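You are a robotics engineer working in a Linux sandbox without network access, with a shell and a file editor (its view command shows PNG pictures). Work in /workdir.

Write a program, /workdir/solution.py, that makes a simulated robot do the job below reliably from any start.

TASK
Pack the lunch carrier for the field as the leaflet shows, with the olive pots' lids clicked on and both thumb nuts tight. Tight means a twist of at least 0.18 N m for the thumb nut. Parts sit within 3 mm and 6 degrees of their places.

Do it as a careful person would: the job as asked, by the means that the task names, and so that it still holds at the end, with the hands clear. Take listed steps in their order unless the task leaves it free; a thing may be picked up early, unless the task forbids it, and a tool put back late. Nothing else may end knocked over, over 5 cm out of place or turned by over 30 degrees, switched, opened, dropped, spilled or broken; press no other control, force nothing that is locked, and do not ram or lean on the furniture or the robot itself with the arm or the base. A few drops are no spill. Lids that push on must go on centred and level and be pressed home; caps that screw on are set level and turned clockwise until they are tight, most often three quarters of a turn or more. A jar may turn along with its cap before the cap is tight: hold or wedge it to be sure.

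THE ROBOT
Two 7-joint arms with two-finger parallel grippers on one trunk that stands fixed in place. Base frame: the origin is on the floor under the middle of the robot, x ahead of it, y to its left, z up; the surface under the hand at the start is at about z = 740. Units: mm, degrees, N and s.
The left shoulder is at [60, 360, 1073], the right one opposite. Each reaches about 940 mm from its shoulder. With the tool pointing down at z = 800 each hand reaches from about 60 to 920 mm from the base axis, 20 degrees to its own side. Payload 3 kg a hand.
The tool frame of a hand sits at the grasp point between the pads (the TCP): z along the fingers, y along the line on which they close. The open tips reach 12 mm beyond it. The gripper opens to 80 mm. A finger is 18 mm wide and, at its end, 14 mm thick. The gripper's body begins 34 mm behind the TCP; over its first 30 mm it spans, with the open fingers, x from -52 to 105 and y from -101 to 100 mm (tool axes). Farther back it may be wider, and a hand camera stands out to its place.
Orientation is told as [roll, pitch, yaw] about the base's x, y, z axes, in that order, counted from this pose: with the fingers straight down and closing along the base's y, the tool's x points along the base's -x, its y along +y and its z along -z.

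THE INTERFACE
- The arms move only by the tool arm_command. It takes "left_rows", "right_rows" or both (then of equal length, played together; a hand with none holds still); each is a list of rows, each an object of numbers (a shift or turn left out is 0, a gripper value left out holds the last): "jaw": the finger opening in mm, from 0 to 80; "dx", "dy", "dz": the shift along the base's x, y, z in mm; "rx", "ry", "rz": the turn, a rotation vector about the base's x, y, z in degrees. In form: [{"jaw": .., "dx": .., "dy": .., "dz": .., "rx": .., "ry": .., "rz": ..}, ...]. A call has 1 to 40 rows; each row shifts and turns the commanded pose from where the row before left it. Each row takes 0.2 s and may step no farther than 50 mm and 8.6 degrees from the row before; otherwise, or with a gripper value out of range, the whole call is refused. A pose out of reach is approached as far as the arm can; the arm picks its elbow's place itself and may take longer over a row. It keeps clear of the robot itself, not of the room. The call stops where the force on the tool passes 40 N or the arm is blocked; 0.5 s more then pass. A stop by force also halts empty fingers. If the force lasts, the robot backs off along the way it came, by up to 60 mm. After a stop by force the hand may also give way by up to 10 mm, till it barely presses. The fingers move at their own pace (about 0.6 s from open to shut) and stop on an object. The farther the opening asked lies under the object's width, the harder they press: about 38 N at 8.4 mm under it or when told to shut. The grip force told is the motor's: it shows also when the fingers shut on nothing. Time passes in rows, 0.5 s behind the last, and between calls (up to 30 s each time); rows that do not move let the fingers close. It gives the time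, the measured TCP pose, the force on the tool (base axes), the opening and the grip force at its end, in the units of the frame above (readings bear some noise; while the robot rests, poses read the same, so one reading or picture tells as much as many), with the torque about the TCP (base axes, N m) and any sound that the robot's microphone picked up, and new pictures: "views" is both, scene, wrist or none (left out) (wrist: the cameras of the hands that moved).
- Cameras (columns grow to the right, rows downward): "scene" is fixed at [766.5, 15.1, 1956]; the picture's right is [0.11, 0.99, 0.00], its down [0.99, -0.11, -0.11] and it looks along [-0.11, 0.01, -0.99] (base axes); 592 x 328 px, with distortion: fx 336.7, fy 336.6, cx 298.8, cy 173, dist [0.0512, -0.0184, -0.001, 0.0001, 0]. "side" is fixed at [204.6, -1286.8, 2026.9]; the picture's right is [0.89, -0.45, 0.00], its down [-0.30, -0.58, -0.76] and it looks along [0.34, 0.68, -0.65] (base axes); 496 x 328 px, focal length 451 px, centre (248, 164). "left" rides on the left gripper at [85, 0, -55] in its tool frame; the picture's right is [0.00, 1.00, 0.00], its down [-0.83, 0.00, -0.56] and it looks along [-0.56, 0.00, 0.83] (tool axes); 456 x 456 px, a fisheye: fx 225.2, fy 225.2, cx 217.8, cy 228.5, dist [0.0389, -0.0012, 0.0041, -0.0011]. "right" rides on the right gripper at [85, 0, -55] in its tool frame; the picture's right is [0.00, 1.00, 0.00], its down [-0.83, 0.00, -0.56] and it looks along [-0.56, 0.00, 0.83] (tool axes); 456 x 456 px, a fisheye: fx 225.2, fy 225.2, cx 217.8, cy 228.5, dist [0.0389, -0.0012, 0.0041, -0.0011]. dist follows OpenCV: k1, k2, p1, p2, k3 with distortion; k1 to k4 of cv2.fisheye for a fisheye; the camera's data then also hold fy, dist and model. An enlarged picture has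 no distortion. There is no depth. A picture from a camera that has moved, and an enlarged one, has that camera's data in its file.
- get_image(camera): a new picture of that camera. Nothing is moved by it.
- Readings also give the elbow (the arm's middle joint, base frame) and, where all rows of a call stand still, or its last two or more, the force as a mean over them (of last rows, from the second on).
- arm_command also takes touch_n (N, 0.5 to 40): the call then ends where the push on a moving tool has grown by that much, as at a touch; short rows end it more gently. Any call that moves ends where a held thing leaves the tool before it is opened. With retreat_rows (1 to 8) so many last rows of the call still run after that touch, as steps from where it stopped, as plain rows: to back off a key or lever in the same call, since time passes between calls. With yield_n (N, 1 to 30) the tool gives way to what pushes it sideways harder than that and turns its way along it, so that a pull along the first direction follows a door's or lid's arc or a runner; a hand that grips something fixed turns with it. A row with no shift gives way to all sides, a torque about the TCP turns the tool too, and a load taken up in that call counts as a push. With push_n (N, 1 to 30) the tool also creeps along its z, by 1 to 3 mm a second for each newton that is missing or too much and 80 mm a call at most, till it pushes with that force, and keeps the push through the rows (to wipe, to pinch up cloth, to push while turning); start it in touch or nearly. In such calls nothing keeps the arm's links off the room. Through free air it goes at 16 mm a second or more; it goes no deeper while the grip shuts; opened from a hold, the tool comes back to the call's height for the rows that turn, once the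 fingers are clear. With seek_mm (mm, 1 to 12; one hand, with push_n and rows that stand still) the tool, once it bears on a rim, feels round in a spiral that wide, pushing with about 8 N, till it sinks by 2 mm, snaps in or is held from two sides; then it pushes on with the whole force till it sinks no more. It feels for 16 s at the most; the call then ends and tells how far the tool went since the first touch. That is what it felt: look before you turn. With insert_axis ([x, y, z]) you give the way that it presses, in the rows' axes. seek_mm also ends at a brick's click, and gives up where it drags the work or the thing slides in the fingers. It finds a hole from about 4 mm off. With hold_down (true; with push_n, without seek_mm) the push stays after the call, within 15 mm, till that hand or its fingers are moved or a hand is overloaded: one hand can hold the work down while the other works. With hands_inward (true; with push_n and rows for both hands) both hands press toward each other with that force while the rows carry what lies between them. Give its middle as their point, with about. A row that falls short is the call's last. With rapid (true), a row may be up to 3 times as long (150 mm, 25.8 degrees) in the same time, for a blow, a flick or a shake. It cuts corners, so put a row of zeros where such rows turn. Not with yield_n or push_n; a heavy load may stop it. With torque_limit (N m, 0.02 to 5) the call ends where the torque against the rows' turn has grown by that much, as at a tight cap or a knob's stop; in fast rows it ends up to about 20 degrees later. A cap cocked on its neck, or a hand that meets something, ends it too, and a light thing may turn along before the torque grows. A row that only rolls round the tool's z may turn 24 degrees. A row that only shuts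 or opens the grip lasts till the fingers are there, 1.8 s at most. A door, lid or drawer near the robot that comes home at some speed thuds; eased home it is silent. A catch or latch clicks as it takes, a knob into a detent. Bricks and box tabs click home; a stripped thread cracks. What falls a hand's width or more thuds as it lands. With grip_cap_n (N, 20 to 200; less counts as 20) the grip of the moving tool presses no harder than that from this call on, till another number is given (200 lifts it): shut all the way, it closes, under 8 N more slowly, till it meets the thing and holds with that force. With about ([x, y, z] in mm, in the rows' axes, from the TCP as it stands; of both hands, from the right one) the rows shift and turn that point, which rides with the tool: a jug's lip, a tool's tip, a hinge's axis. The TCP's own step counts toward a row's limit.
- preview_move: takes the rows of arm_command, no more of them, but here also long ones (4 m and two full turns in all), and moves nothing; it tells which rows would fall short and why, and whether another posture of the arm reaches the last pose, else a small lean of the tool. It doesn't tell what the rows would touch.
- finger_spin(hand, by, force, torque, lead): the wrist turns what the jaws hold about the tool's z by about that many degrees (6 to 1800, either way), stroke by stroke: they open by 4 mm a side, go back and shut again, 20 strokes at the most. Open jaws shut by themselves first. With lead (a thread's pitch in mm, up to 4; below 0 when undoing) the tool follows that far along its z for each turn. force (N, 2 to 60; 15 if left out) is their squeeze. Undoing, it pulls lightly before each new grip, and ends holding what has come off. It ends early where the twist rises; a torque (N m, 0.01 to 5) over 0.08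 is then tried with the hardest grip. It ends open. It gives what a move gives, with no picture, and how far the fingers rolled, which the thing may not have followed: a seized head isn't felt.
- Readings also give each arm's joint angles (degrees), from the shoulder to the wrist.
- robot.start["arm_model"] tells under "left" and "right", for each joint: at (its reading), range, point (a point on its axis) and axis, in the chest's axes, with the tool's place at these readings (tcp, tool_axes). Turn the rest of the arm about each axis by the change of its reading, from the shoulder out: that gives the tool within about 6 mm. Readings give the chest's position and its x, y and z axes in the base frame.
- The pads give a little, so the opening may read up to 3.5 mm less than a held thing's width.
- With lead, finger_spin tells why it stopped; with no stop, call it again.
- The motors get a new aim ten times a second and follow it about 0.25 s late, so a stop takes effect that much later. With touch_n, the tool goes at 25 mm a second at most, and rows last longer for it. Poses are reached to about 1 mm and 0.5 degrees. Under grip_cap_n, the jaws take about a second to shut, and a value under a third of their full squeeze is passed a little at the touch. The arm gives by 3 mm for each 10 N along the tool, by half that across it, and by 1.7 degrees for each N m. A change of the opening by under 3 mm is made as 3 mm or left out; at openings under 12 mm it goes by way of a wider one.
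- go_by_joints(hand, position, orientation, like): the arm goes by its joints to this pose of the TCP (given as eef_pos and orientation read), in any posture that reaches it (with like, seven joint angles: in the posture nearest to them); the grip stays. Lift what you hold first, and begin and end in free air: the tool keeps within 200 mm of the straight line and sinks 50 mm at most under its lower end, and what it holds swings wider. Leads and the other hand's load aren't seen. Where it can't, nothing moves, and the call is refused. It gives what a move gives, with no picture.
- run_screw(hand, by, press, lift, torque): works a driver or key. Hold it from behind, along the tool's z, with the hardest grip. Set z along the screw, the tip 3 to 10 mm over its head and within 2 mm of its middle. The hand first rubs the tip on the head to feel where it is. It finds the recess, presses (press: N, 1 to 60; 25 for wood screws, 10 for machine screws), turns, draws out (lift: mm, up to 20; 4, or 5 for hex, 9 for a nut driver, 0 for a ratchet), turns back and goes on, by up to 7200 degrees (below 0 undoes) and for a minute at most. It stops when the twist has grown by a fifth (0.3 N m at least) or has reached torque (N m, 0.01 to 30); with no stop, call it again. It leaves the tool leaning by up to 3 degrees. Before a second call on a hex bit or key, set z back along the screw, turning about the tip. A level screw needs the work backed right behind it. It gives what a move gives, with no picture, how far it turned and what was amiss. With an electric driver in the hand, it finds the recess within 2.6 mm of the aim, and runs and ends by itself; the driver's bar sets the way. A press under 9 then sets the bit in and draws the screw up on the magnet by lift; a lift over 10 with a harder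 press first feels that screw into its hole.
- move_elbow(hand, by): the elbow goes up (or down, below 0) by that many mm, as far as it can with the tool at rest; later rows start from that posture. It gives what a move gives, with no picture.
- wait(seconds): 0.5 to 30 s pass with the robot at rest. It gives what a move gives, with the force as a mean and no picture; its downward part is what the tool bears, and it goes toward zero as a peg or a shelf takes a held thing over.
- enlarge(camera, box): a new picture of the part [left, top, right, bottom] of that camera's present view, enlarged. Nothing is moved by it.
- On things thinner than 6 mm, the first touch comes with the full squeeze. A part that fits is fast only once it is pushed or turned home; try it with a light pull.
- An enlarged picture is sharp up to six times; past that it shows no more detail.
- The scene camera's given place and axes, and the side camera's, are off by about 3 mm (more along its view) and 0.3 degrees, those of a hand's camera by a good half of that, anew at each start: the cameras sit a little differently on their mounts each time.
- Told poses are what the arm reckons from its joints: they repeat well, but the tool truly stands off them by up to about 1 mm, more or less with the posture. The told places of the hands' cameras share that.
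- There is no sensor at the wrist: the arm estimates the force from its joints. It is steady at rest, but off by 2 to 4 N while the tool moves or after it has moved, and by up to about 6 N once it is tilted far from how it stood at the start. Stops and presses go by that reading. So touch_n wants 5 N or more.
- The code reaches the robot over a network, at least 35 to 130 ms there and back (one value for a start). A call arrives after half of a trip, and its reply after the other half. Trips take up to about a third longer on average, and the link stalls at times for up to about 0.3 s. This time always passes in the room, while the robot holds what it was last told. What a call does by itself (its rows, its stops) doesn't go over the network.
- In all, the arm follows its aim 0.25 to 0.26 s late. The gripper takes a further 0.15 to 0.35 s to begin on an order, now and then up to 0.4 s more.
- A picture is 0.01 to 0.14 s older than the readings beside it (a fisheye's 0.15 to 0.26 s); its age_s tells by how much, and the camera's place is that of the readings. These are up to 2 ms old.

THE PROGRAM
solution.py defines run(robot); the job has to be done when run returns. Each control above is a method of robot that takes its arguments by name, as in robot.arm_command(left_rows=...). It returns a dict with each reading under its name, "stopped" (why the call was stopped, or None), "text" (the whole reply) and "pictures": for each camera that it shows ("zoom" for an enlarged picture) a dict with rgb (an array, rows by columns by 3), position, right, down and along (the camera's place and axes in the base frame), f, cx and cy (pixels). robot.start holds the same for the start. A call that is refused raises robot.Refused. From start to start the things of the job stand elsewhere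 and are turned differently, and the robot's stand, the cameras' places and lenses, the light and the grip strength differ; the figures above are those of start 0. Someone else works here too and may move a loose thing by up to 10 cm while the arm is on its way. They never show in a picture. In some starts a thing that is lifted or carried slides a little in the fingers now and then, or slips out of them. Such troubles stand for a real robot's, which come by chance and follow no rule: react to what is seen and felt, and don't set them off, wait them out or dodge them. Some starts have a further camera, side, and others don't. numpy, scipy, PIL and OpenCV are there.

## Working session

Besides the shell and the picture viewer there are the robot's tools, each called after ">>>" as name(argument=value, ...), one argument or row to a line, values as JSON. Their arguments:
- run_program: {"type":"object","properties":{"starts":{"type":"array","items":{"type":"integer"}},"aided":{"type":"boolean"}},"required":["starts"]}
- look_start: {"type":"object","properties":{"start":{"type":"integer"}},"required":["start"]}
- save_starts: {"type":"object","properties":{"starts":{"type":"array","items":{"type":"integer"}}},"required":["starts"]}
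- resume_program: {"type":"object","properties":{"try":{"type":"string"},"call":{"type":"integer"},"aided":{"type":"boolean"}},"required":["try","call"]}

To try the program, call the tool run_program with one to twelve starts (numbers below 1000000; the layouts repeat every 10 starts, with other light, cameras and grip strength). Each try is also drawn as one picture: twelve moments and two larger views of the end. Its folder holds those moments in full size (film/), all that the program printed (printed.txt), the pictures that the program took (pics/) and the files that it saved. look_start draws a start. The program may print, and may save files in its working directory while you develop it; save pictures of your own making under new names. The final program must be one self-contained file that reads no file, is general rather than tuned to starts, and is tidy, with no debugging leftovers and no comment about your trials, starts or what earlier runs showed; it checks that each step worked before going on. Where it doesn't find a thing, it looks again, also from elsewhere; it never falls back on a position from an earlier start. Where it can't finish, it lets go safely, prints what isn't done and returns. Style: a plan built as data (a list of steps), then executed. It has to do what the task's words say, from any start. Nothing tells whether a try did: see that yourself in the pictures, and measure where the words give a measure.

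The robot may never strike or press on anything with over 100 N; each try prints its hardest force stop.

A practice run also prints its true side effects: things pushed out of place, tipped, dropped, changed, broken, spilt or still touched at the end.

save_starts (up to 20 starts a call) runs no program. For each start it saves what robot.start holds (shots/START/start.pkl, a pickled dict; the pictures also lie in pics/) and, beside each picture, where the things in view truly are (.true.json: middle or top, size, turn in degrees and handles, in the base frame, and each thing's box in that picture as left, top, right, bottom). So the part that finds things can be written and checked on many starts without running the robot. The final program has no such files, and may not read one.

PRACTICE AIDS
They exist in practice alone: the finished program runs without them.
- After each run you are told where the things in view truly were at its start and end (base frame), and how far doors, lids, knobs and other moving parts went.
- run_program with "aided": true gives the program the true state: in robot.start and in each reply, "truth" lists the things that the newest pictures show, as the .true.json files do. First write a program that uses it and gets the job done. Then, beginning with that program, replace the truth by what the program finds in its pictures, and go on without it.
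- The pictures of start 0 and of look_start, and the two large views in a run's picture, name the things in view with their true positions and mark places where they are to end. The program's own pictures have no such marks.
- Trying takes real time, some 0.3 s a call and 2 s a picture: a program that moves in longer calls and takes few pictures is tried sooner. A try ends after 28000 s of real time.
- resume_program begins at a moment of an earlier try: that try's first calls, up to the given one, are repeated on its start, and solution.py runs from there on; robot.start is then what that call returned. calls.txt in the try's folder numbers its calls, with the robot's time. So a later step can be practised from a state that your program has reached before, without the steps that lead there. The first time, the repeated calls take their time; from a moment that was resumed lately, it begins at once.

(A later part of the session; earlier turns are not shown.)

View /workdir/tmp/m.png

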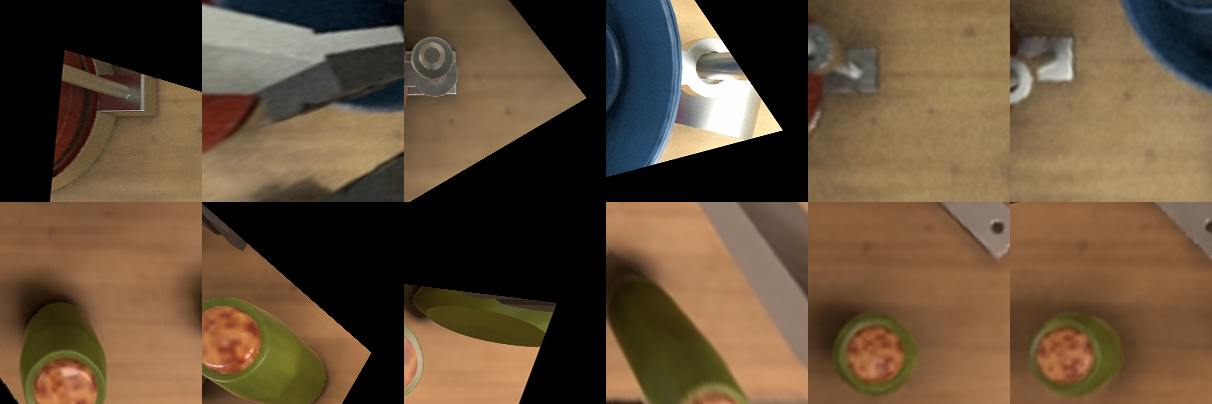

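```bash
cd /workdir && wc -l src/*.py && cat src/a_geometry.py src/b_parts.py
```

```text
   97 src/a_geometry.py
  162 src/b_parts.py
  177 src/c_seeing.py
  253 src/d_arm.py
  626 src/e_packer.py
 1315 total
"""Packs the lunch carrier as its leaflet shows.

Lengths are in mm, angles in degrees. A pose is a 4x4 matrix in the base frame. A part's own frame
sits in the middle of its foot, with x along its ears or its bar.

The hand cameras find the parts by colour and measure them by their outlines. The arms lower
everything by touch, and each step is looked over before the next begins.
"""
import itertools
from contextlib import suppress
from dataclasses import dataclass

import cv2
import numpy as np
from numpy.linalg import inv, multi_dot, norm
from scipy.ndimage import gaussian_filter1d, maximum_filter1d
from scipy.optimize import least_squares
from scipy.spatial.transform import Rotation


class Trouble(Exception):
    """Something did not go as expected; the step may be tried again."""


# ---------------------------------------------------------------------------------------- geometry

UP = np.array([0.0, 0.0, 1.0])
TABLE = 740.0


def unit(angle):
    angle = np.radians(angle)
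    return np.stack([np.cos(angle), np.sin(angle), 0 * angle], -1)


def bearing(v):
    return np.degrees(np.arctan2(v[..., 1], v[..., 0]))


def wrap(angle, period=360):
    return (angle + period / 2) % period - period / 2


def pose(shift=(0, 0, 0), turn=(0, 0, 0)):
    """The pose (or poses) with this position and rotation vector."""
    shift, turn = np.broadcast_arrays(np.asarray(shift, float), np.asarray(turn, float))
    result = np.zeros(shift.shape[:-1] + (4, 4))
    result[..., :3, :3] = Rotation.from_rotvec(turn.copy(), degrees=True).as_matrix()
    result[..., :3, 3] = shift
    result[..., 3, 3] = 1
    return result


def upright(position, yaw=0.0):
    return pose(position, np.multiply.outer(yaw, UP))


def hand_pose(position, yaw, pitch=0.0, roll=0.0):
    """A tool pose from the angles in which the robot tells it."""
    return upright(position, yaw) @ pose(turn=(0, pitch, 0)) @ pose(turn=(roll, 0, 0)) @ pose(turn=(0, 180, 0))


def origin(frame):
    return frame[..., :3, 3]


def rotation_vector(frame):
    return Rotation.from_matrix(frame[:3, :3]).as_rotvec(degrees=True)


def carried(frame, points):
    """Points given in a frame, in the axes that the frame is given in."""
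    return np.asarray(points, float) @ frame[:3, :3].T + origin(frame)


def raised(frame, by):
    return pose(by * UP) @ frame


def at_height(frame, z):
    return raised(frame, z - origin(frame)[2])


def apart(a, b):
    """The distance between points as seen from above."""
    return norm(np.asarray(a)[..., :2] - np.asarray(b)[..., :2], axis=-1)


def rings(*circles, x=0.0):
    """Points on level circles (radius, height) round an upright axis through (x, 0)."""
    return np.concatenate([r * unit(np.linspace(0, 360, int(24 + 2.5 * r), endpoint=False)) + [x, 0, h]
                           for r, h in circles])


def lattice(*axes):
    return np.array(list(itertools.product(*axes)), float)


# ------------------------------------------------------------------------------------------- parts

STUD_OFFSET = 79.0      # from the carrier's middle to either rod
STUD_HEIGHT = 190.0
NUT_SEAT = 186.5        # where a nut rests before it is turned
THREAD = 0.8            # its pitch
TIN_RADIUS = 65.3
LEANS = (0, -5, 5, -10, 10, -15, 15, -22, 22, -28, 28)     # of the hand, to make room for it


@dataclass(frozen=True, eq=False)
class Kind:
    """What is known of a kind of part: its shape, its looks and how it is held."""
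    name: str
    radius: float           # of its footprint
    body: np.ndarray        # points that the hand has to keep clear of
    marks: tuple            # for spotting: (height, least score, [(colour, region, weight)])
    outline: list           # for measuring: [(shade that is stronger inside, samples, points of a convex shape)]
    grips: list = ()        # [(cost, the tool's pose in the part's frame)]
    jaws: tuple = ()        # opening to approach with, to ask for, to read when held, to let go with
    squeeze: float = 20     # N
    fold: int = 72          # in how many turns about its axis it looks the same
    least_fit: float = 0.33
    fallen: "Kind" = None   # the same part lying on its side

    @property
    def eared(self):
        """Whether it spans both rods, so that its yaw counts."""
        return self.fold <= 2

    @property
    def freedom(self):
        """What is to be measured of it when it stands on a level: x and y, and the yaw if that counts."""
        return (0, 1, 5) if self.eared else (0, 1)

    @property
    def height(self):
        return self.body[:, 2].max()


def band(inner, outer):
    return lambda x, y: (np.hypot(x, y) >= inner) & (np.hypot(x, y) <= outer)


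def strip(inner, outer, low, high):
    return lambda x, y: (abs(x) >= inner) & (abs(x) <= outer) & (y >= low) & (y <= high)


def lean_cost(angle):
    return 0.04 * abs(angle) + (angle / 21) ** 4


def round_grips(tip, offsets=(0,)):
    """Grips across a round part with the fingertips at this height, leaning and off-centre."""
    grips = []
    for pitch, offset in itertools.product(LEANS, offsets):
        cos, sin, _ = unit(pitch)
        grips.append((lean_cost(pitch) + 0.15 * abs(offset), hand_pose((6 * sin - offset, 0, tip + 12 * cos), 0, pitch)))
    return grips


def tin(name, marks, shade, **more):
    """A tin is pinched by its wall: best upright with the camera over the nearer ear, else leaning, for more reach."""
    def pinch(angle, side, pitch):
        return hand_pose(63.5 * unit(angle) + 48 * UP, angle + 90 * side, pitch)

    ears = [edge for x in (-STUD_OFFSET, STUD_OFFSET)
            for edge in (("cool", 24, rings((10.8, 45.5), x=x)), ("warm", 24, rings((5.4, 45.5), x=x)))]
    grips = [(0.1 * abs(abs(angle - 90) - 23), pinch(angle, np.sign(90 - angle), 0)) for angle in (55, 67, 113, 125)]
    grips += [(3.5 + 0.06 * abs(pitch), pinch(90 + angle, side, pitch))
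              for angle, side, pitch in lattice((-66, -45, -23, 23, 45, 66), (-1, 1), (0, -15, 15, -28, 28, 40))]
    return Kind(name, TIN_RADIUS, rings(*lattice([61.5], np.arange(26, 55, 4)), (66, 54), (65, 30), (65, 10)), marks,
                [(shade, 120, rings((65.1, 53), (64, 0)))] + ears, grips, (20, 0, 4.5, 14), 200, fold=2, **more)


FRAME = Kind("frame", 64, rings((64, 4)),
             (4, 0.66, [("pale", band(0, 60), 0.5), ("pale", band(0, 10), 0.5), ("pale", band(68, 76), -1)]),
             [("cool", 120, rings((64.2, 4), (64.2, 0)))]
             + [("cool", 40, lattice((58 * side, 90.5 * side), (-12, 12), [4])) for side in (-1, 1)],
             fold=2, least_fit=0.42)
RED_TIN = tin("red tin", (45, 0.5, [("red", band(0, 62), 1), ("red", band(72, 80), -1)]), "red", least_fit=0.22)
BLUE_TIN = tin("blue tin", (45, 0.5, [("blue", band(0, 62), 1), ("blue", band(72, 80), -1)]), "cool")
CREAM_TIN = tin("cream tin", (50, 0.55, [("pale", band(54, 64), 0.6), ("pale", band(0, 20), 0.4), ("pale", band(72, 80), -1)]),
                "cool", least_fit=0.31)
PEPPER = Kind("pepper", 20.5, rings((18.5, 36), (20.5, 26), (20.5, 15)),
              (32, 0.4, [("yellow", band(15, 20), 1), ("yellow", band(0, 9), -0.7), ("yellow", band(25, 29), -0.7)]),
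              [("green", 100, rings((16.5, 3), (20.4, 17), (20.4, 24), (18, 35))), ("red", 50, rings((13.6, 36)))],
              round_grips(21, (0, -4, 4)), (55, 30, 38.5, 43))
POT = Kind("olive pot", 24, rings((24, 28), (24, 15)),
           (26, 0.55, [("cool", band(0, 22), 0.6), ("dark", band(0, 20), 0.4), ("cool", band(28, 34), -1)]),
           [("light", 80, rings((23.8, 28))), ("dark", 80, rings((22.4, 28)))],
           round_grips(20, (0, -6, 6)), (62, 39, 47, 51), least_fit=0.36)
POT_LID = Kind("pot lid", 27, rings((27.3, 10), (27.3, 3)),
               (8, 0.55, [("green", band(0, 26), 1), ("green", band(31, 35), -0.7)]),
               [("green", 100, rings((26.6, 9.5), (26.6, 0)))],
               round_grips(3.5, (0, -6, 6)), (68, 46, 54, 58), least_fit=0.4)
BREAD = Kind("bread", 53, rings((53, 12), (46, 23), (36, 23)),
             (18, 0.43, [("crust", band(32, 49), 1), ("crust", band(0, 20), -0.7), ("crust", band(58, 64), -0.7)]),
             [("crust", 120, rings((51.5, 12), (48, 20), (48, 4))), ("hole", 80, rings((28, 12)))],
             round_grips(7), (12, 29, 25, 15), least_fit=0.19)
COVER = Kind("carrier lid", 66, np.concatenate([rings((66, 9)), rings((12.5, 22))]),
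             (12, 0.7, [("pale", band(25, 62), 0.6), ("dark", band(0, 9), 0.4), ("pale", band(70, 78), -1)]),
             [("light", 120, rings((65.1, 6))), ("dark", 60, rings((12.8, 21), (12.8, 10)))],
             round_grips(12), (40, 16, 25.5, 31), least_fit=0.45)
BAR = lattice(np.arange(-91, 92, 7), (-12, 12), (0, 4))
WOOD = np.concatenate([7 * unit(np.arange(0, 360, 30))[:, [2, 0, 1]] + [x, 0, 34.5] for x in (-27, -9, 9, 27)])
ON_SIDE = pose((0, 34.2, 11.8), (98, 0, 0))
FALLEN_HANDLE = Kind("fallen handle", 38, carried(ON_SIDE, np.concatenate([BAR, WOOD])),
                     (10, 0.77, [("dark", strip(0, 24, -4, 4), 0.54), ("dark", strip(0, 24, -22, -14), -0.54),
                                 ("cool", strip(0, 86, 30, 34), 0.46), ("cool", strip(50, 86, 0, 16), -0.46)]),
                     [("cool", 120, carried(ON_SIDE, BAR[BAR[:, 1] > 0])), ("dark", 80, carried(ON_SIDE, WOOD))],
                     [(0.1 * abs(x), hand_pose((x, 0, 14), yaw)) for yaw in (0, 180) for x in (0, -12, 12)],
                     (22, 0, 14, 30), 200, fold=1, least_fit=0.48)
HANDLE = Kind("handle", 12, np.concatenate([BAR, WOOD, lattice((-41, 41), [0], (15, 30))]),
              (5, 0.6, [("cool", strip(45, 90, -11, 11), 1), ("cool", strip(0, 100, 16, 24), -0.6),
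                        ("cool", strip(0, 100, -24, -16), -0.6), ("cool", strip(94, 100, -16, 16), -0.1)]),
              [("cool", 160, BAR)] + [("warm", 16, rings((2.9, 4), x=x)) for x in (-STUD_OFFSET, STUD_OFFSET)],
              [(lean_cost(roll) + 0.1 * abs(x), hand_pose((x, 0, 34), 0, 0, roll) @ pose(-4 * UP))
               for roll in LEANS for x in (0, -10, 10, -19, 19)],
              (30, 0, 14, 26), 200, fold=2, least_fit=0.35, fallen=FALLEN_HANDLE)
NUT = Kind("thumb nut", 13, rings((13, 13)),
           (11, 0.5, [("yellow", band(4, 12), 1), ("yellow", band(17, 23), -1.5), ("dark", band(4, 12), -0.3)]),
           [("yellow", 80, rings((12.5, 13), (12.5, 0))), ("dark", 30, rings((2.55, 13)))],
           round_grips(4), (40, 0, 25, 32), 25, least_fit=0.36)
KINDS = (FRAME, RED_TIN, BLUE_TIN, CREAM_TIN, PEPPER, POT, POT_LID, BREAD, COVER, HANDLE, NUT)

# From above, a stud's tip is a grey disc in a faintly beige chamfer on the grey shoulder of its rod.
STUD = Kind("stud", 4.5, rings(*lattice([4.5], np.arange(10, 191, 9))), (),
            [(shade, 40, rings((1.48, STUD_HEIGHT))) for shade in ("grey", None)]
            + [(shade, 40, rings((2.5, STUD_HEIGHT - 1))) for shade in ("beige", None)], least_fit=0.32)


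@dataclass(eq=False)
class Thing:
    kind: Kind
    pose: np.ndarray

    @property
    def place(self):
        return origin(self.pose)

    @property
    def opening(self):
        """Of the jaws that come for it: wide on the table, narrow in the carrier."""
        return self.kind.jaws[0 if self.place[2] < TABLE + 2 else 3]

    def body(self):
        return carried(self.pose, self.kind.body)

    def footprint(self):
        points = level_grid(self.place, 96, 6).reshape(-1, 3)
        return points[self.room(points) < 3]

    def room(self, points):
        """How far these points lie outside its footprint, ears and bar included."""
        local = carried(inv(self.pose), points)[..., :2]
        room = norm(local, axis=-1) - self.kind.radius
        if self.kind.eared:
            room = np.minimum(room, np.hypot(np.maximum(abs(local[..., 0]) - STUD_OFFSET, 0), local[..., 1]) - 13)
        return room
```

```bash
cd /workdir && sed -n 1,520p src/e_packer.py
```

```text
# ---------------------------------------------------------------------------------------- the plan

@dataclass(frozen=True)
class Step:
    action: str             # a method of Packer
    hand: str
    name: str = ""          # of the part that it deals with
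    kind: Kind = None
    on: str = "frame"       # the packed part that takes it
    at: tuple = (0, 0, 0)   # its seat on that part (x to the right, y ahead); for a slide, where the carrier goes
    within: float = 2.0     # how closely it has to sit; for a slide, how far from its first place it may end


# The carrier is slid to where both hands reach all of a tin, and back before the last tin is filled.
WORK_PLACE = (760, 0, TABLE)
END_PLACE = (780, 6, TABLE)
PLAN = [
    Step("survey", "left"),
    Step("calibrate", "right", "right stud"),
    Step("calibrate", "left", "left stud"),
    Step("put", "left", "red tin", RED_TIN, at=(0, 0, 5), within=2.8),
    Step("slide", "left", "red tin", at=WORK_PLACE, within=150),
    Step("put", "left", "far right pepper", PEPPER, "red tin", (26, 26, 7)),
    Step("put", "left", "far left pepper", PEPPER, "red tin", (-26, 26, 7)),
    Step("put", "left", "near right pepper", PEPPER, "red tin", (26, -26, 7)),
    Step("put", "left", "near left pepper", PEPPER, "red tin", (-26, -26, 7)),
    Step("put", "right", "blue tin", BLUE_TIN, at=(0, 0, 55), within=2.8),
    Step("put", "right", "left pot", POT, "blue tin", (-31.5, 0, 7)),
    Step("put", "right", "right pot", POT, "blue tin", (31.5, 0, 7)),
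    Step("put", "right", "left pot's lid", POT_LID, "left pot", (0, 0, 22), within=2.8),
    Step("press", "right", "left pot's lid"),
    Step("put", "right", "right pot's lid", POT_LID, "right pot", (0, 0, 22), within=2.8),
    Step("press", "right", "right pot's lid"),
    Step("centre", "right", "left pot's lid", POT_LID, "blue tin", (-31.5, 0, 28)),
    Step("centre", "right", "right pot's lid", POT_LID, "blue tin", (31.5, 0, 28)),
    Step("put", "left", "cream tin", CREAM_TIN, at=(0, 0, 105), within=2.8),
    Step("slide", "left", "cream tin", at=END_PLACE, within=40),
    Step("put", "right", "bread", BREAD, "cream tin", (0, 0, 7)),
    Step("put", "right", "carrier lid", COVER, "cream tin", (0, 0, 50)),
    Step("put", "left", "handle", HANDLE, at=(0, 0, 178), within=2.8),
    Step("put", "left", "left nut", NUT, "left stud", (0, 0, NUT_SEAT)),
    Step("tighten", "left", "left nut"),
    Step("put", "right", "right nut", NUT, "right stud", (0, 0, NUT_SEAT)),
    Step("tighten", "right", "right nut"),
]

TRIES = 8
TIPPED = pose((0, 0, 52), (-55, 0, 0))      # how a fallen handle is held before it is let go
TORQUE = 0.26       # N m, at which spinning a nut ends
TIGHT = 0.22        # N m that a nut then has to hold: the 0.18 asked for, and a margin for the reading
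LOOKOUTS = (740, 650, 560)  # how far ahead the hands go to look over the table
FAR_LOOKOUT = 880           # and their cameras, to look behind the carrier
SEARCH = [0 * UP] * 2 + [radius * unit(137.5 * i) for i, radius in enumerate(np.linspace(0.9, 2.2, 9))]
FINGERTIP_GRIPS = [(lean_cost(pitch), hand_pose(POT_LID.height * UP, 0, pitch) @ pose((9 * np.sign(pitch), 0, -FINGERTIP)))
                   for pitch in LEANS]


# ---------------------------------------------------------------------------------------- the work

class Packer:
    """Keeps track of where things are and carries out the steps."""

    def __init__(self, robot):
        self.robot = robot
        self.arms = {side: Arm(robot, side) for side in ("left", "right")}
        self.loose = []         # things seen on the table
        self.first_seen = []    # the same, before anything was moved
        self.packed = {}        # the carrier's parts by name
        self.home = None        # where the carrier stood at first
        self.doubted = 0 * UP   # where a close look last missed a part; if it is found there again, that look was wrong

    def do(self, step):
        for _ in range(TRIES):
            try:
                return getattr(self, step.action)(self.use(self.arms[step.hand]), step)
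            except (Trouble, self.robot.Refused) as trouble:
                print(f"{step.action} {step.name}: {trouble}")
                self.let_go()
        raise Trouble(f"gave up on: {step.action} {step.name}")

    def use(self, arm):
        self.other(arm).park()
        return arm

    def other(self, arm):
        return self.arms["right" if arm.side == "left" else "left"]

    def let_go(self):
        """Puts whatever is held down on the table and takes the hands up."""
        for arm, _ in itertools.product(self.arms.values(), range(3)):
            try:
                if arm.grip is not None:
                    self.set_down(arm, arm.place)
                if arm.held:
                    self.release(arm)
                arm.rise()
            except (Trouble, self.robot.Refused) as trouble:
                print(f"letting go: {trouble}")

    # Finding things

    def wanted(self, kind):
        """How many parts of a kind are still to be packed."""
        return len({step.name for step in PLAN if step.kind is kind} - set(self.packed))

    def known(self, kind):
        return [t for t in self.loose if t.kind in (kind, kind.fallen)]

    def missing(self, kind):
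        return len(self.known(kind)) < self.wanted(kind)

    @staticmethod
    def scan(arm, kinds):
        """The things of these kinds that the hand's camera shows on the table, and the picture."""
        picture = arm.photo()
        middle = np.r_[picture.eye[:2] + 70 * unit(bearing(arm.place - picture.eye))[:2], TABLE]
        wood = wood_tone(picture)
        found = [f for kind in kinds for f in spot(picture, wood, kind, middle, 0.7 * (picture.eye[2] - TABLE))]
        things = []
        for _, thing in sorted(found, key=lambda f: -f[0]):
            kind = thing.kind
            if picture.shows(thing.body()).mean() > 0.9 and all(t.room(thing.place) > 0.5 * kind.radius for t in things):
                thing.pose, score = fit([picture], kind.outline, thing.pose, 12, kind.freedom)
                if score > kind.least_fit:
                    things.append(thing)
        return things, picture

    def behind_carrier(self, eye, thing):
        if not self.packed:
            return False
        top = max(t.place[2] + t.kind.height for t in self.packed.values() if t.kind is not STUD)
        sight = np.linspace(thing.place, thing.place + (eye - thing.place) * (top - TABLE) / (eye[2] - TABLE), 12)
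        return self.packed["frame"].room(sight).min() < 5

    def refresh(self, arm):
        """Brings the list of loose things up to date with what the hand's camera shows."""
        kinds = [kind for kind in KINDS if self.wanted(kind) or not self.packed]
        if self.packed and HANDLE in kinds and not any(t.kind is HANDLE for t in self.loose):
            kinds.append(FALLEN_HANDLE)
        things, picture = self.scan(arm, kinds)
        things = [t for t in things if not self.behind_carrier(picture.eye, t)]
        self.loose = things + [old for old in self.loose
                               if (apart(old.place, picture.eye) > 90 or self.behind_carrier(picture.eye, old))
                               and all(t.room(old.place) > 0.5 * old.kind.radius for t in things)]

    def look_round(self, arm, x):
        for hand in (self.other(arm), arm):
            self.use(hand)
            for y in (370, 120):
                hand.rise()
                hand.go(hand_pose((x, y * hand.sign, 1080), 0), rest=3)
                self.refresh(hand)

    def search(self, arm, kind):
        """Looks over the table from more and more places, as long as a part of this kind is missing."""
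        for x in LOOKOUTS:
            if self.missing(kind):
                self.look_round(arm, x)
        for hand, y in itertools.product((self.other(arm), arm), (70, 330)):
            if self.missing(kind):
                self.use(hand).view(np.array([FAR_LOOKOUT, y * hand.sign, TABLE]), 320)
                self.refresh(hand)
        self.use(arm)

    def find(self, arm, kind):
        """Measures the loose thing of a kind that is handiest; gives the arm that is to take it and the thing."""
        for _ in range(5):
            if not self.known(kind):
                self.search(arm, kind)
            if not self.known(kind):
                break
            thing = min(self.known(kind), key=lambda t: apart(t.place, self.packed["frame"].place))
            reach = [apart(thing.place, a.shoulder) - kind.radius for a in (arm, self.other(arm))]
            taker = self.use(arm if reach[0] < max(770, reach[1]) else self.other(arm))
            thing = self.find_again(taker, thing)
            if thing:
                return taker, thing
        raise Trouble(f"no {kind.name} is to be found")

    def find_again(self, arm, thing):
        """A loose thing as measured from straight above or, in case of glare, aslant; None if it is no longer there."""
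        for slant in (0, -70):
            arm.view(thing.place + [slant, 0, 0], 290)
            self.refresh(arm)
            for seen in [t for t in self.loose if t.kind is thing.kind and apart(t.place, thing.place) < 25]:
                found = arm.measure(seen.kind, seen.pose, 12)
                if found is not None:
                    seen.pose = found
                    return seen
                self.loose.remove(seen)
        return None

    def seek_on_carrier(self, arm, step):
        """A part that has fallen into the carrier, on top of it or on to its rods; None if there is none."""
        def is_new(found):
            return all(apart(t.place, origin(found)) > 12 for t in self.packed.values() if t.kind is kind)

        kind = step.kind
        middle = at_height(self.packed["frame"].pose, origin(self.seat(step))[2])
        if kind.eared:
            hanging = lattice(np.arange(10, self.entry_height(kind, middle), 12), (-8, 0, 8))
            guesses = [*upright(0 * UP, np.arange(-80, 81, 10)), *(pose(z * UP, (0, tilt, 0)) for z, tilt in hanging)]
        else:
            span = 80 if kind is NUT else 20 if kind.radius > 50 else 40
            guesses = pose(lattice(np.arange(-span, span + 1, 20), np.arange(-40, 41, 20), (0, -22)))
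        pictures = arm.photo_pair(origin(middle) + kind.height * UP, 105, max(200, 1130 - origin(middle)[2] - kind.height))
        fits = [fit(pictures, kind.outline, middle @ guess, 14, (0, 1, 5 if kind.eared else 2)) for guess in guesses]
        found, score = max(fits, key=lambda f: f[1] * is_new(f[0]))
        if kind.radius < 40 and not kind.eared:
            pictures = arm.photo_pair(origin(found) + kind.height * UP, kind.radius + 15, 130)
        for reach in (10, 5, 2):
            axes = found @ pose(0.8 * kind.height * UP)
            found, score = fit(pictures, kind.outline, found, reach, range(6 if kind.eared else 5), axes)
        return Thing(kind, found) if score > 1.3 * kind.least_fit and is_new(found) else None

    def move_carrier(self, motion):
        for thing in self.packed.values():
            thing.pose = motion @ thing.pose

    def measure_packed(self, arm, thing, reach=10):
        """Where a part of the carrier stands now, from straight above; None if it isn't about where it was."""
        kind = thing.kind
        arm.view(thing.place + kind.height * UP, 90 + 2 * kind.radius)
        found = arm.measure(kind, thing.pose, reach, (0, 1), edges=1 if kind.eared else None)
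        if found is None and kind is STUD:
            nut = arm.measure(NUT, raised(thing.pose, NUT_SEAT), reach)
            return None if nut is None else raised(nut, -NUT_SEAT)
        return found

    def locate(self, arm, name):
        """Measures a packed part where it stands now; if it has moved, the carrier as well."""
        thing = self.packed[name]
        found = None if thing.kind is FRAME else self.measure_packed(arm, thing)
        if found is None or apart(origin(found), thing.place) > 1.5:
            self.locate_carrier(arm)
            if thing.kind in (FRAME, STUD):
                return
            found = self.measure_packed(arm, thing) if found is None else upright(origin(found), bearing(thing.pose[:3, 0]))
        if found is None:
            raise Trouble(f"the {name} isn't where it should be")
        thing.pose = found

    def locate_carrier(self, arm):
        """Measures the carrier by its two studs."""
        studs = [self.packed["left stud"], self.packed["right stud"]]
        for _ in range(3):
            left, right = (self.measure_packed(arm, stud) for stud in studs)
            if left is not None and right is not None and abs(apart(origin(left), origin(right)) - 2 * STUD_OFFSET) < 2:
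                carrier = upright(origin(left + right) / 2, bearing(origin(right - left)))
                return self.move_carrier(carrier @ inv(self.packed["frame"].pose))
            self.look_for_carrier(arm)
        raise Trouble("the carrier is not to be found")

    def look_for_carrier(self, arm):
        """Seeks the carrier far and wide by its uppermost rim, and its yaw by the metal that stands out from it."""
        top = [t for t in self.packed.values() if t.kind.radius > 60 and t.kind.eared][-1]
        for reach in (110, 20):
            arm.view(top.place, 330)
            picture = arm.photo()
            found, _ = fit([picture], top.kind.outline[:1], top.pose, reach)
            self.move_carrier(found @ inv(top.pose))
        yaw = ear_yaw(picture, wood_tone(picture), top.place + top.kind.height * UP)
        self.move_carrier(top.pose @ upright(0 * UP, wrap(yaw - bearing(top.pose[:3, 0]), 180)) @ inv(top.pose))

    # Choosing how to hold things

    def obstacles(self, skip=None):
        """Points of all other things, and of a fence behind the farthest parts, where the leaflet stands."""
        fence = lattice([0], np.arange(-600, 601, 8), TABLE + np.array([20, 60, 100]))
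        fence[:, 0] = np.max([np.where(abs(fence[:, 1] - t.place[1]) < 200, t.place[0] + t.kind.radius + 15, 880)
                              for t in self.first_seen + self.loose], axis=0)
        return np.concatenate([fence] + [t.body() for t in [*self.loose, *self.packed.values()] if t is not skip])

    def choose_grip(self, arm, kind, grips, stations, skip=None):
        """The grip with the most room at all stations (pose, jaw opening), and the part's pose to go with it at each."""
        points = self.obstacles(skip)
        turns = upright((0, 0, 0), np.arange(0, 360, 360 / kind.fold))
        best, choice = -2.0, None
        for cost, grip in sorted(grips, key=lambda g: g[0]):
            merit, poses, twist = 6 - cost, [], 0
            for station, gap in stations:
                if merit <= best:
                    break
                tools = station @ turns @ grip
                near = points[(apart(points, origin(station)) < 130 + kind.radius) & (points[:, 2] > origin(tools)[0, 2] - 20)]
                possible = arm.reaches(tools) & arm.reaches(arm.overhead(tools, grip), 3 if origin(station)[2] > TABLE + 2 else -15)
                room = np.array([min(arm.clearance(t, gap, near), 9) if ok else -99 for t, ok in zip(tools, possible)])
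                i = np.argmax(room - 0.002 * abs(arm.twist(tools) - twist))
                merit, twist = min(merit, room[i] - cost), arm.twist(tools[i])
                poses.append(station @ turns[i])
            if merit > best:
                best, choice = merit, (grip, *poses)
        if choice is None:
            raise Trouble(f"there is no room to handle the {kind.name}")
        return choice

    def carrier_track(self):
        """The frame at places along the way that it is slid."""
        frame = self.packed["frame"]
        return [Thing(FRAME, pose(way) @ frame.pose) for way in np.linspace(0 * UP, WORK_PLACE - frame.place, 5)]

    def free_poses(self, kind, near, arms):
        """Poses on the table for a part, clear of the others and in reach of these arms; the best first."""
        seen = np.concatenate([t.footprint() for t in self.first_seen])
        low, high = seen.min(0), seen.max(0)
        places = lattice(np.arange(low[0], high[0], 12), np.arange(low[1], high[1], 12), [TABLE])
        places = places[np.all([apart(places, arm.shoulder) < 780 for arm in arms], axis=0)]
        costs = 0.1 * apart(places, near) - 0.3 * np.min([t.room(places) for t in self.carrier_track()], axis=0).clip(max=100)
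        rated = []
        for yaw in (0, 45, 90, 135) if kind.eared else (0,):
            points = places[:, None] + Thing(kind, upright((0, 0, 0), yaw)).footprint()
            room = np.min([t.room(points) for t in self.loose] + [t.room(points) - 10 for t in self.carrier_track()], axis=(0, 2))
            fine = (room > 6) & ((points[..., :2] >= low[:2]) & (points[..., :2] <= high[:2])).all((1, 2))
            rated += [(cost, upright(place, yaw)) for place, cost in zip(places[fine], (costs - room.clip(max=35))[fine])]
        return [place for _, place in sorted(rated, key=lambda r: r[0])]

    def free_place(self, arm, near, arms, attitude=pose()):
        """A free pose on the table at which the hand has room to let go of the held part."""
        kind = arm.held
        for place in self.free_poses(kind, near, arms)[:240:4]:
            with suppress(Trouble):
                _, turned = self.choose_grip(arm, kind, [(0, arm.grip)], [(place @ attitude, max(kind.jaws[2:]))])
                return turned @ inv(attitude)
        raise Trouble(f"there is no free place for the {kind.name}")

    # Handling things

    def take(self, arm, thing, grip):
        """Grips a thing where it stands, after a last look that it is still there."""
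        kind, tool = thing.kind, thing.pose @ grip
        arm.travel(tool)
        arm.sounds = ""
        arm.jaw(thing.opening)
        arm.descend(raised(tool, 30))
        if thing in self.loose and apart(thing.place, self.doubted) > 2:
            seen = arm.measure(kind, thing.pose, 8, rigour=0.65)
            if seen is None or apart(origin(seen), thing.place) > 5.5:
                self.doubted = thing.place
                raise Trouble(f"the {kind.name} has been moved")
        arm.descend(tool)
        arm.settle(tool)
        arm.jaw(kind.jaws[1], grip_cap_n=kind.squeeze)
        if not arm.holds(kind):
            arm.jaw(thing.opening)
            raise Trouble(f"the fingers haven't got the {kind.name}")
        arm.held = kind

    def pick(self, arm, thing, grip):
        """Takes a thing to carry it; one that hangs crooked on the rods is set level."""
        self.take(arm, thing, grip)
        self.loose = [t for t in self.loose if t is not thing]
        arm.grip = grip
        if thing.kind.eared and thing.pose[2, 2] < 0.9999:
            top = thing.kind.height * UP
            arm.settle(upright(carried(thing.pose, top) - top, bearing(thing.pose[:3, 0])) @ grip)

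    def carry(self, arm, place):
        """Brings the held part over a pose, as low as the things on the way allow: straight, or from the carrier's front."""
        def lowest(tool):
            near = points[apart(points, origin(tool)) < 180]
            under = near[Thing(arm.held, tool @ inv(arm.grip)).room(near) < 10]
            levels = under[:, 2].max(initial=TABLE) + arm.grip[2, 3] + np.arange(18, 220, 10)
            return next((z for z in levels if arm.clearance(at_height(tool, z), arm.gap, near) > 6), levels[-1])

        tops = [t.footprint() + t.kind.height * UP for t in [*self.loose, *self.packed.values()]]
        points = np.concatenate([self.obstacles(), *tops])
        goal = at_height(place @ arm.grip, arm.place[2])
        front = pose((self.packed["frame"].place[0] - 130 - origin(goal)[0], 0, 0)) @ goal
        paths = [arm.path(goals, 25) for goals in ([goal], [front, goal])]
        path, heights = min(((path, maximum_filter1d([lowest(tool) for tool in path], 3)) for path in paths),
                            key=lambda choice: sum(choice[1] - TABLE - arm.grip[2, 3]))
        arm.shift(np.clip(heights[0] - arm.place[2], 5, 50) * UP)
        arm.go(*map(at_height, path, heights))

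    @staticmethod
    def entry_height(kind, seat):
        """How far over its seat a part is still clear of what guides it there."""
        if not kind.eared:
            return 25
        return TABLE + STUD_HEIGHT + 8 - (0 if kind is HANDLE else 43) - origin(seat)[2]

    def insert(self, arm, seat):
        """Lowers the held part into its seat, feeling round where it catches on the way."""
        kind = arm.held
        self.carry(arm, seat)
        arm.descend(raised(seat @ arm.grip, self.entry_height(kind, seat)))
        for shift in SEARCH:
            goal = pose(shift) @ seat @ arm.grip
            height = arm.place[2] - origin(goal)[2]
            arm.settle(raised(goal, height))
            arm.lower(height, 4)
            height = arm.place[2] - origin(goal)[2]
            if height < -2.8:
                raise Trouble(f"the {kind.name} meets nothing in its seat")
            if height < 1.8:
                return
            arm.shift(8 * UP)
        raise Trouble(f"the {kind.name} doesn't go into its seat")

    def release(self, arm):
        """Eases off, lets go and draws the fingers back. A nut stays pressed down, as it is only just on its stud."""
        kind, carried_here = arm.held, arm.grip is not None
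        arm.held = arm.grip = None
        if carried_here and kind is not NUT:
            arm.shift(2 * UP)
        arm.jaw(kind.jaws[3])
        arm.shift(-30 * arm.pose[:3, 2], step=5)
        arm.rise()

    def set_down(self, arm, near, arms=None):
        """Sets the held part down on a free place of the table."""
        kind, place = arm.held, self.free_place(arm, near, arms or [arm])
        self.carry(arm, place)
        arm.descend(raised(place @ arm.grip, 20))
        arm.lower(20, 12)
        self.release(arm)
        self.loose.append(Thing(kind, place))

    def stand_up(self, arm, near, arms):
        """Tips the held, fallen handle well past its balance, just over the table, and lets it settle on its bar."""
        grip, place = arm.grip, self.free_place(arm, near, arms, TIPPED)
        arm.travel(place @ grip)
        arm.go(raised(place @ TIPPED @ grip, 60), step=20)
        arm.go(place @ TIPPED @ grip, step=10)
        self.release(arm)
        arm.go(arm.overhead(place @ grip))
        self.loose.append(Thing(HANDLE, place @ pose((0, 25, 0))))

    def move_aside(self, arm, thing, near, arms):
        grip, thing.pose = self.choose_grip(arm, thing.kind, thing.kind.grips, [(thing.pose, thing.opening)], thing)
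        self.pick(arm, thing, grip)
        (self.stand_up if thing.kind is FALLEN_HANDLE else self.set_down)(arm, near, arms)

    def drag(self, arm, thing, way):
        """Slides a thing over what it stands on."""
        grip, facing = self.choose_grip(arm, thing.kind, thing.kind.grips, [(thing.pose, thing.opening)], thing)
        self.take(arm, Thing(thing.kind, facing), grip)
        arm.shift(way, step=4)
        self.release(arm)

    # The steps

    def survey(self, arm, step):
        """Finds the parts on the table, and the frame among them."""
        for x in LOOKOUTS:
            self.look_round(arm, x)
            frames = [t for t in self.loose if t.kind is FRAME]
            if frames:
                break
        else:
            raise Trouble("the frame is not to be found")
        frame = self.find_again(self.use(self.arms["right"]), frames[0])
        if frame is None:
            raise Trouble("the frame has been moved")
        self.first_seen = [Thing(t.kind, t.pose) for t in self.loose]
        self.loose.remove(frame)
        self.home = frame.place.copy()
        carrier = upright(frame.place, wrap(bearing(frame.pose[:3, 0]) + 90, 180) - 90)
        self.packed = {"frame": Thing(FRAME, carrier),
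                       "left stud": Thing(STUD, carrier @ pose((-STUD_OFFSET, 0, 0))),
                       "right stud": Thing(STUD, carrier @ pose((STUD_OFFSET, 0, 0)))}

    def calibrate(self, arm, step):
        """Finds how the hand's camera sits on its mount, by looking at a stud from several sides."""
        stud = self.measure_packed(arm, self.packed[step.name])
        if stud is None:
            self.look_for_carrier(arm)
            raise Trouble("the stud isn't where it should be")
        tip = carried(stud, STUD_HEIGHT * UP)
        sightings = []
        for side, distance, pitch in ((95, 90, 0), (95, 130, 30), (95, 200, 0), (180, 230, 0), (180, 90, 0),
                                      (180, 130, 30), (265, 130, 30), (265, 200, 0), (265, 90, 0)):
            arm.view(tip, distance, bearing(tip - arm.shoulder) + side * arm.sign, (pitch, 15, 30))
            picture = arm.photo(tip, 15)
            seen, score = fit([picture], STUD.outline, stud, 10)
            if score > STUD.least_fit:
                sightings.append((arm.joints, picture, carried(seen, STUD_HEIGHT * UP)))
        if len(sightings) < 6:
            raise Trouble("the stud is not to be made out")
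        arm.calibrate(sightings, tip)

    def put(self, arm, step):
        """Brings a part to its seat, and sets it right until a look shows that it sits there."""
        kind, handy, thing = step.kind, arm.shoulder + [600, 0, 0], None
        self.search(arm, kind)
        stray = self.missing(kind) and self.seek_on_carrier(arm, step)
        if stray:
            self.move_aside(arm, stray, handy, [arm])
        self.locate(arm, step.on)
        for _ in range(6):
            taker, thing = (arm, thing) if thing else self.find(arm, kind)
            grip = None
            if taker is arm and thing.kind is kind:
                with suppress(Trouble):
                    stations = [(self.seat(step), max(kind.jaws[2:]) - 2), (thing.pose, thing.opening)]
                    grip, seat, thing.pose = self.choose_grip(arm, kind, kind.grips, stations, thing)
            if grip is None:
                self.move_aside(taker, thing, handy, [arm, taker])
                thing = None
                continue
            self.pick(arm, thing, grip)
            self.insert(arm, seat)
            self.release(arm)
            thing = self.look_at_seat(arm, step)
            if apart(thing.place, origin(self.seat(step))) < step.within or "snap" in arm.sounds:
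                self.packed[step.name] = thing
                for hand in self.arms.values():
                    hand.floor = max(hand.floor, thing.place[2] + kind.height + 16)
                return
            if not self.stands_inside(step):
                break
        raise Trouble(f"the {kind.name} doesn't stay in its place")

    def seat(self, step):
        return self.packed[step.on].pose @ pose(step.at)

    def stands_inside(self, step):
        """Whether the step's part goes into a tin, and so leaves what it stands on in view."""
        return step.at[2] + step.kind.height < self.packed[step.on].kind.height
```

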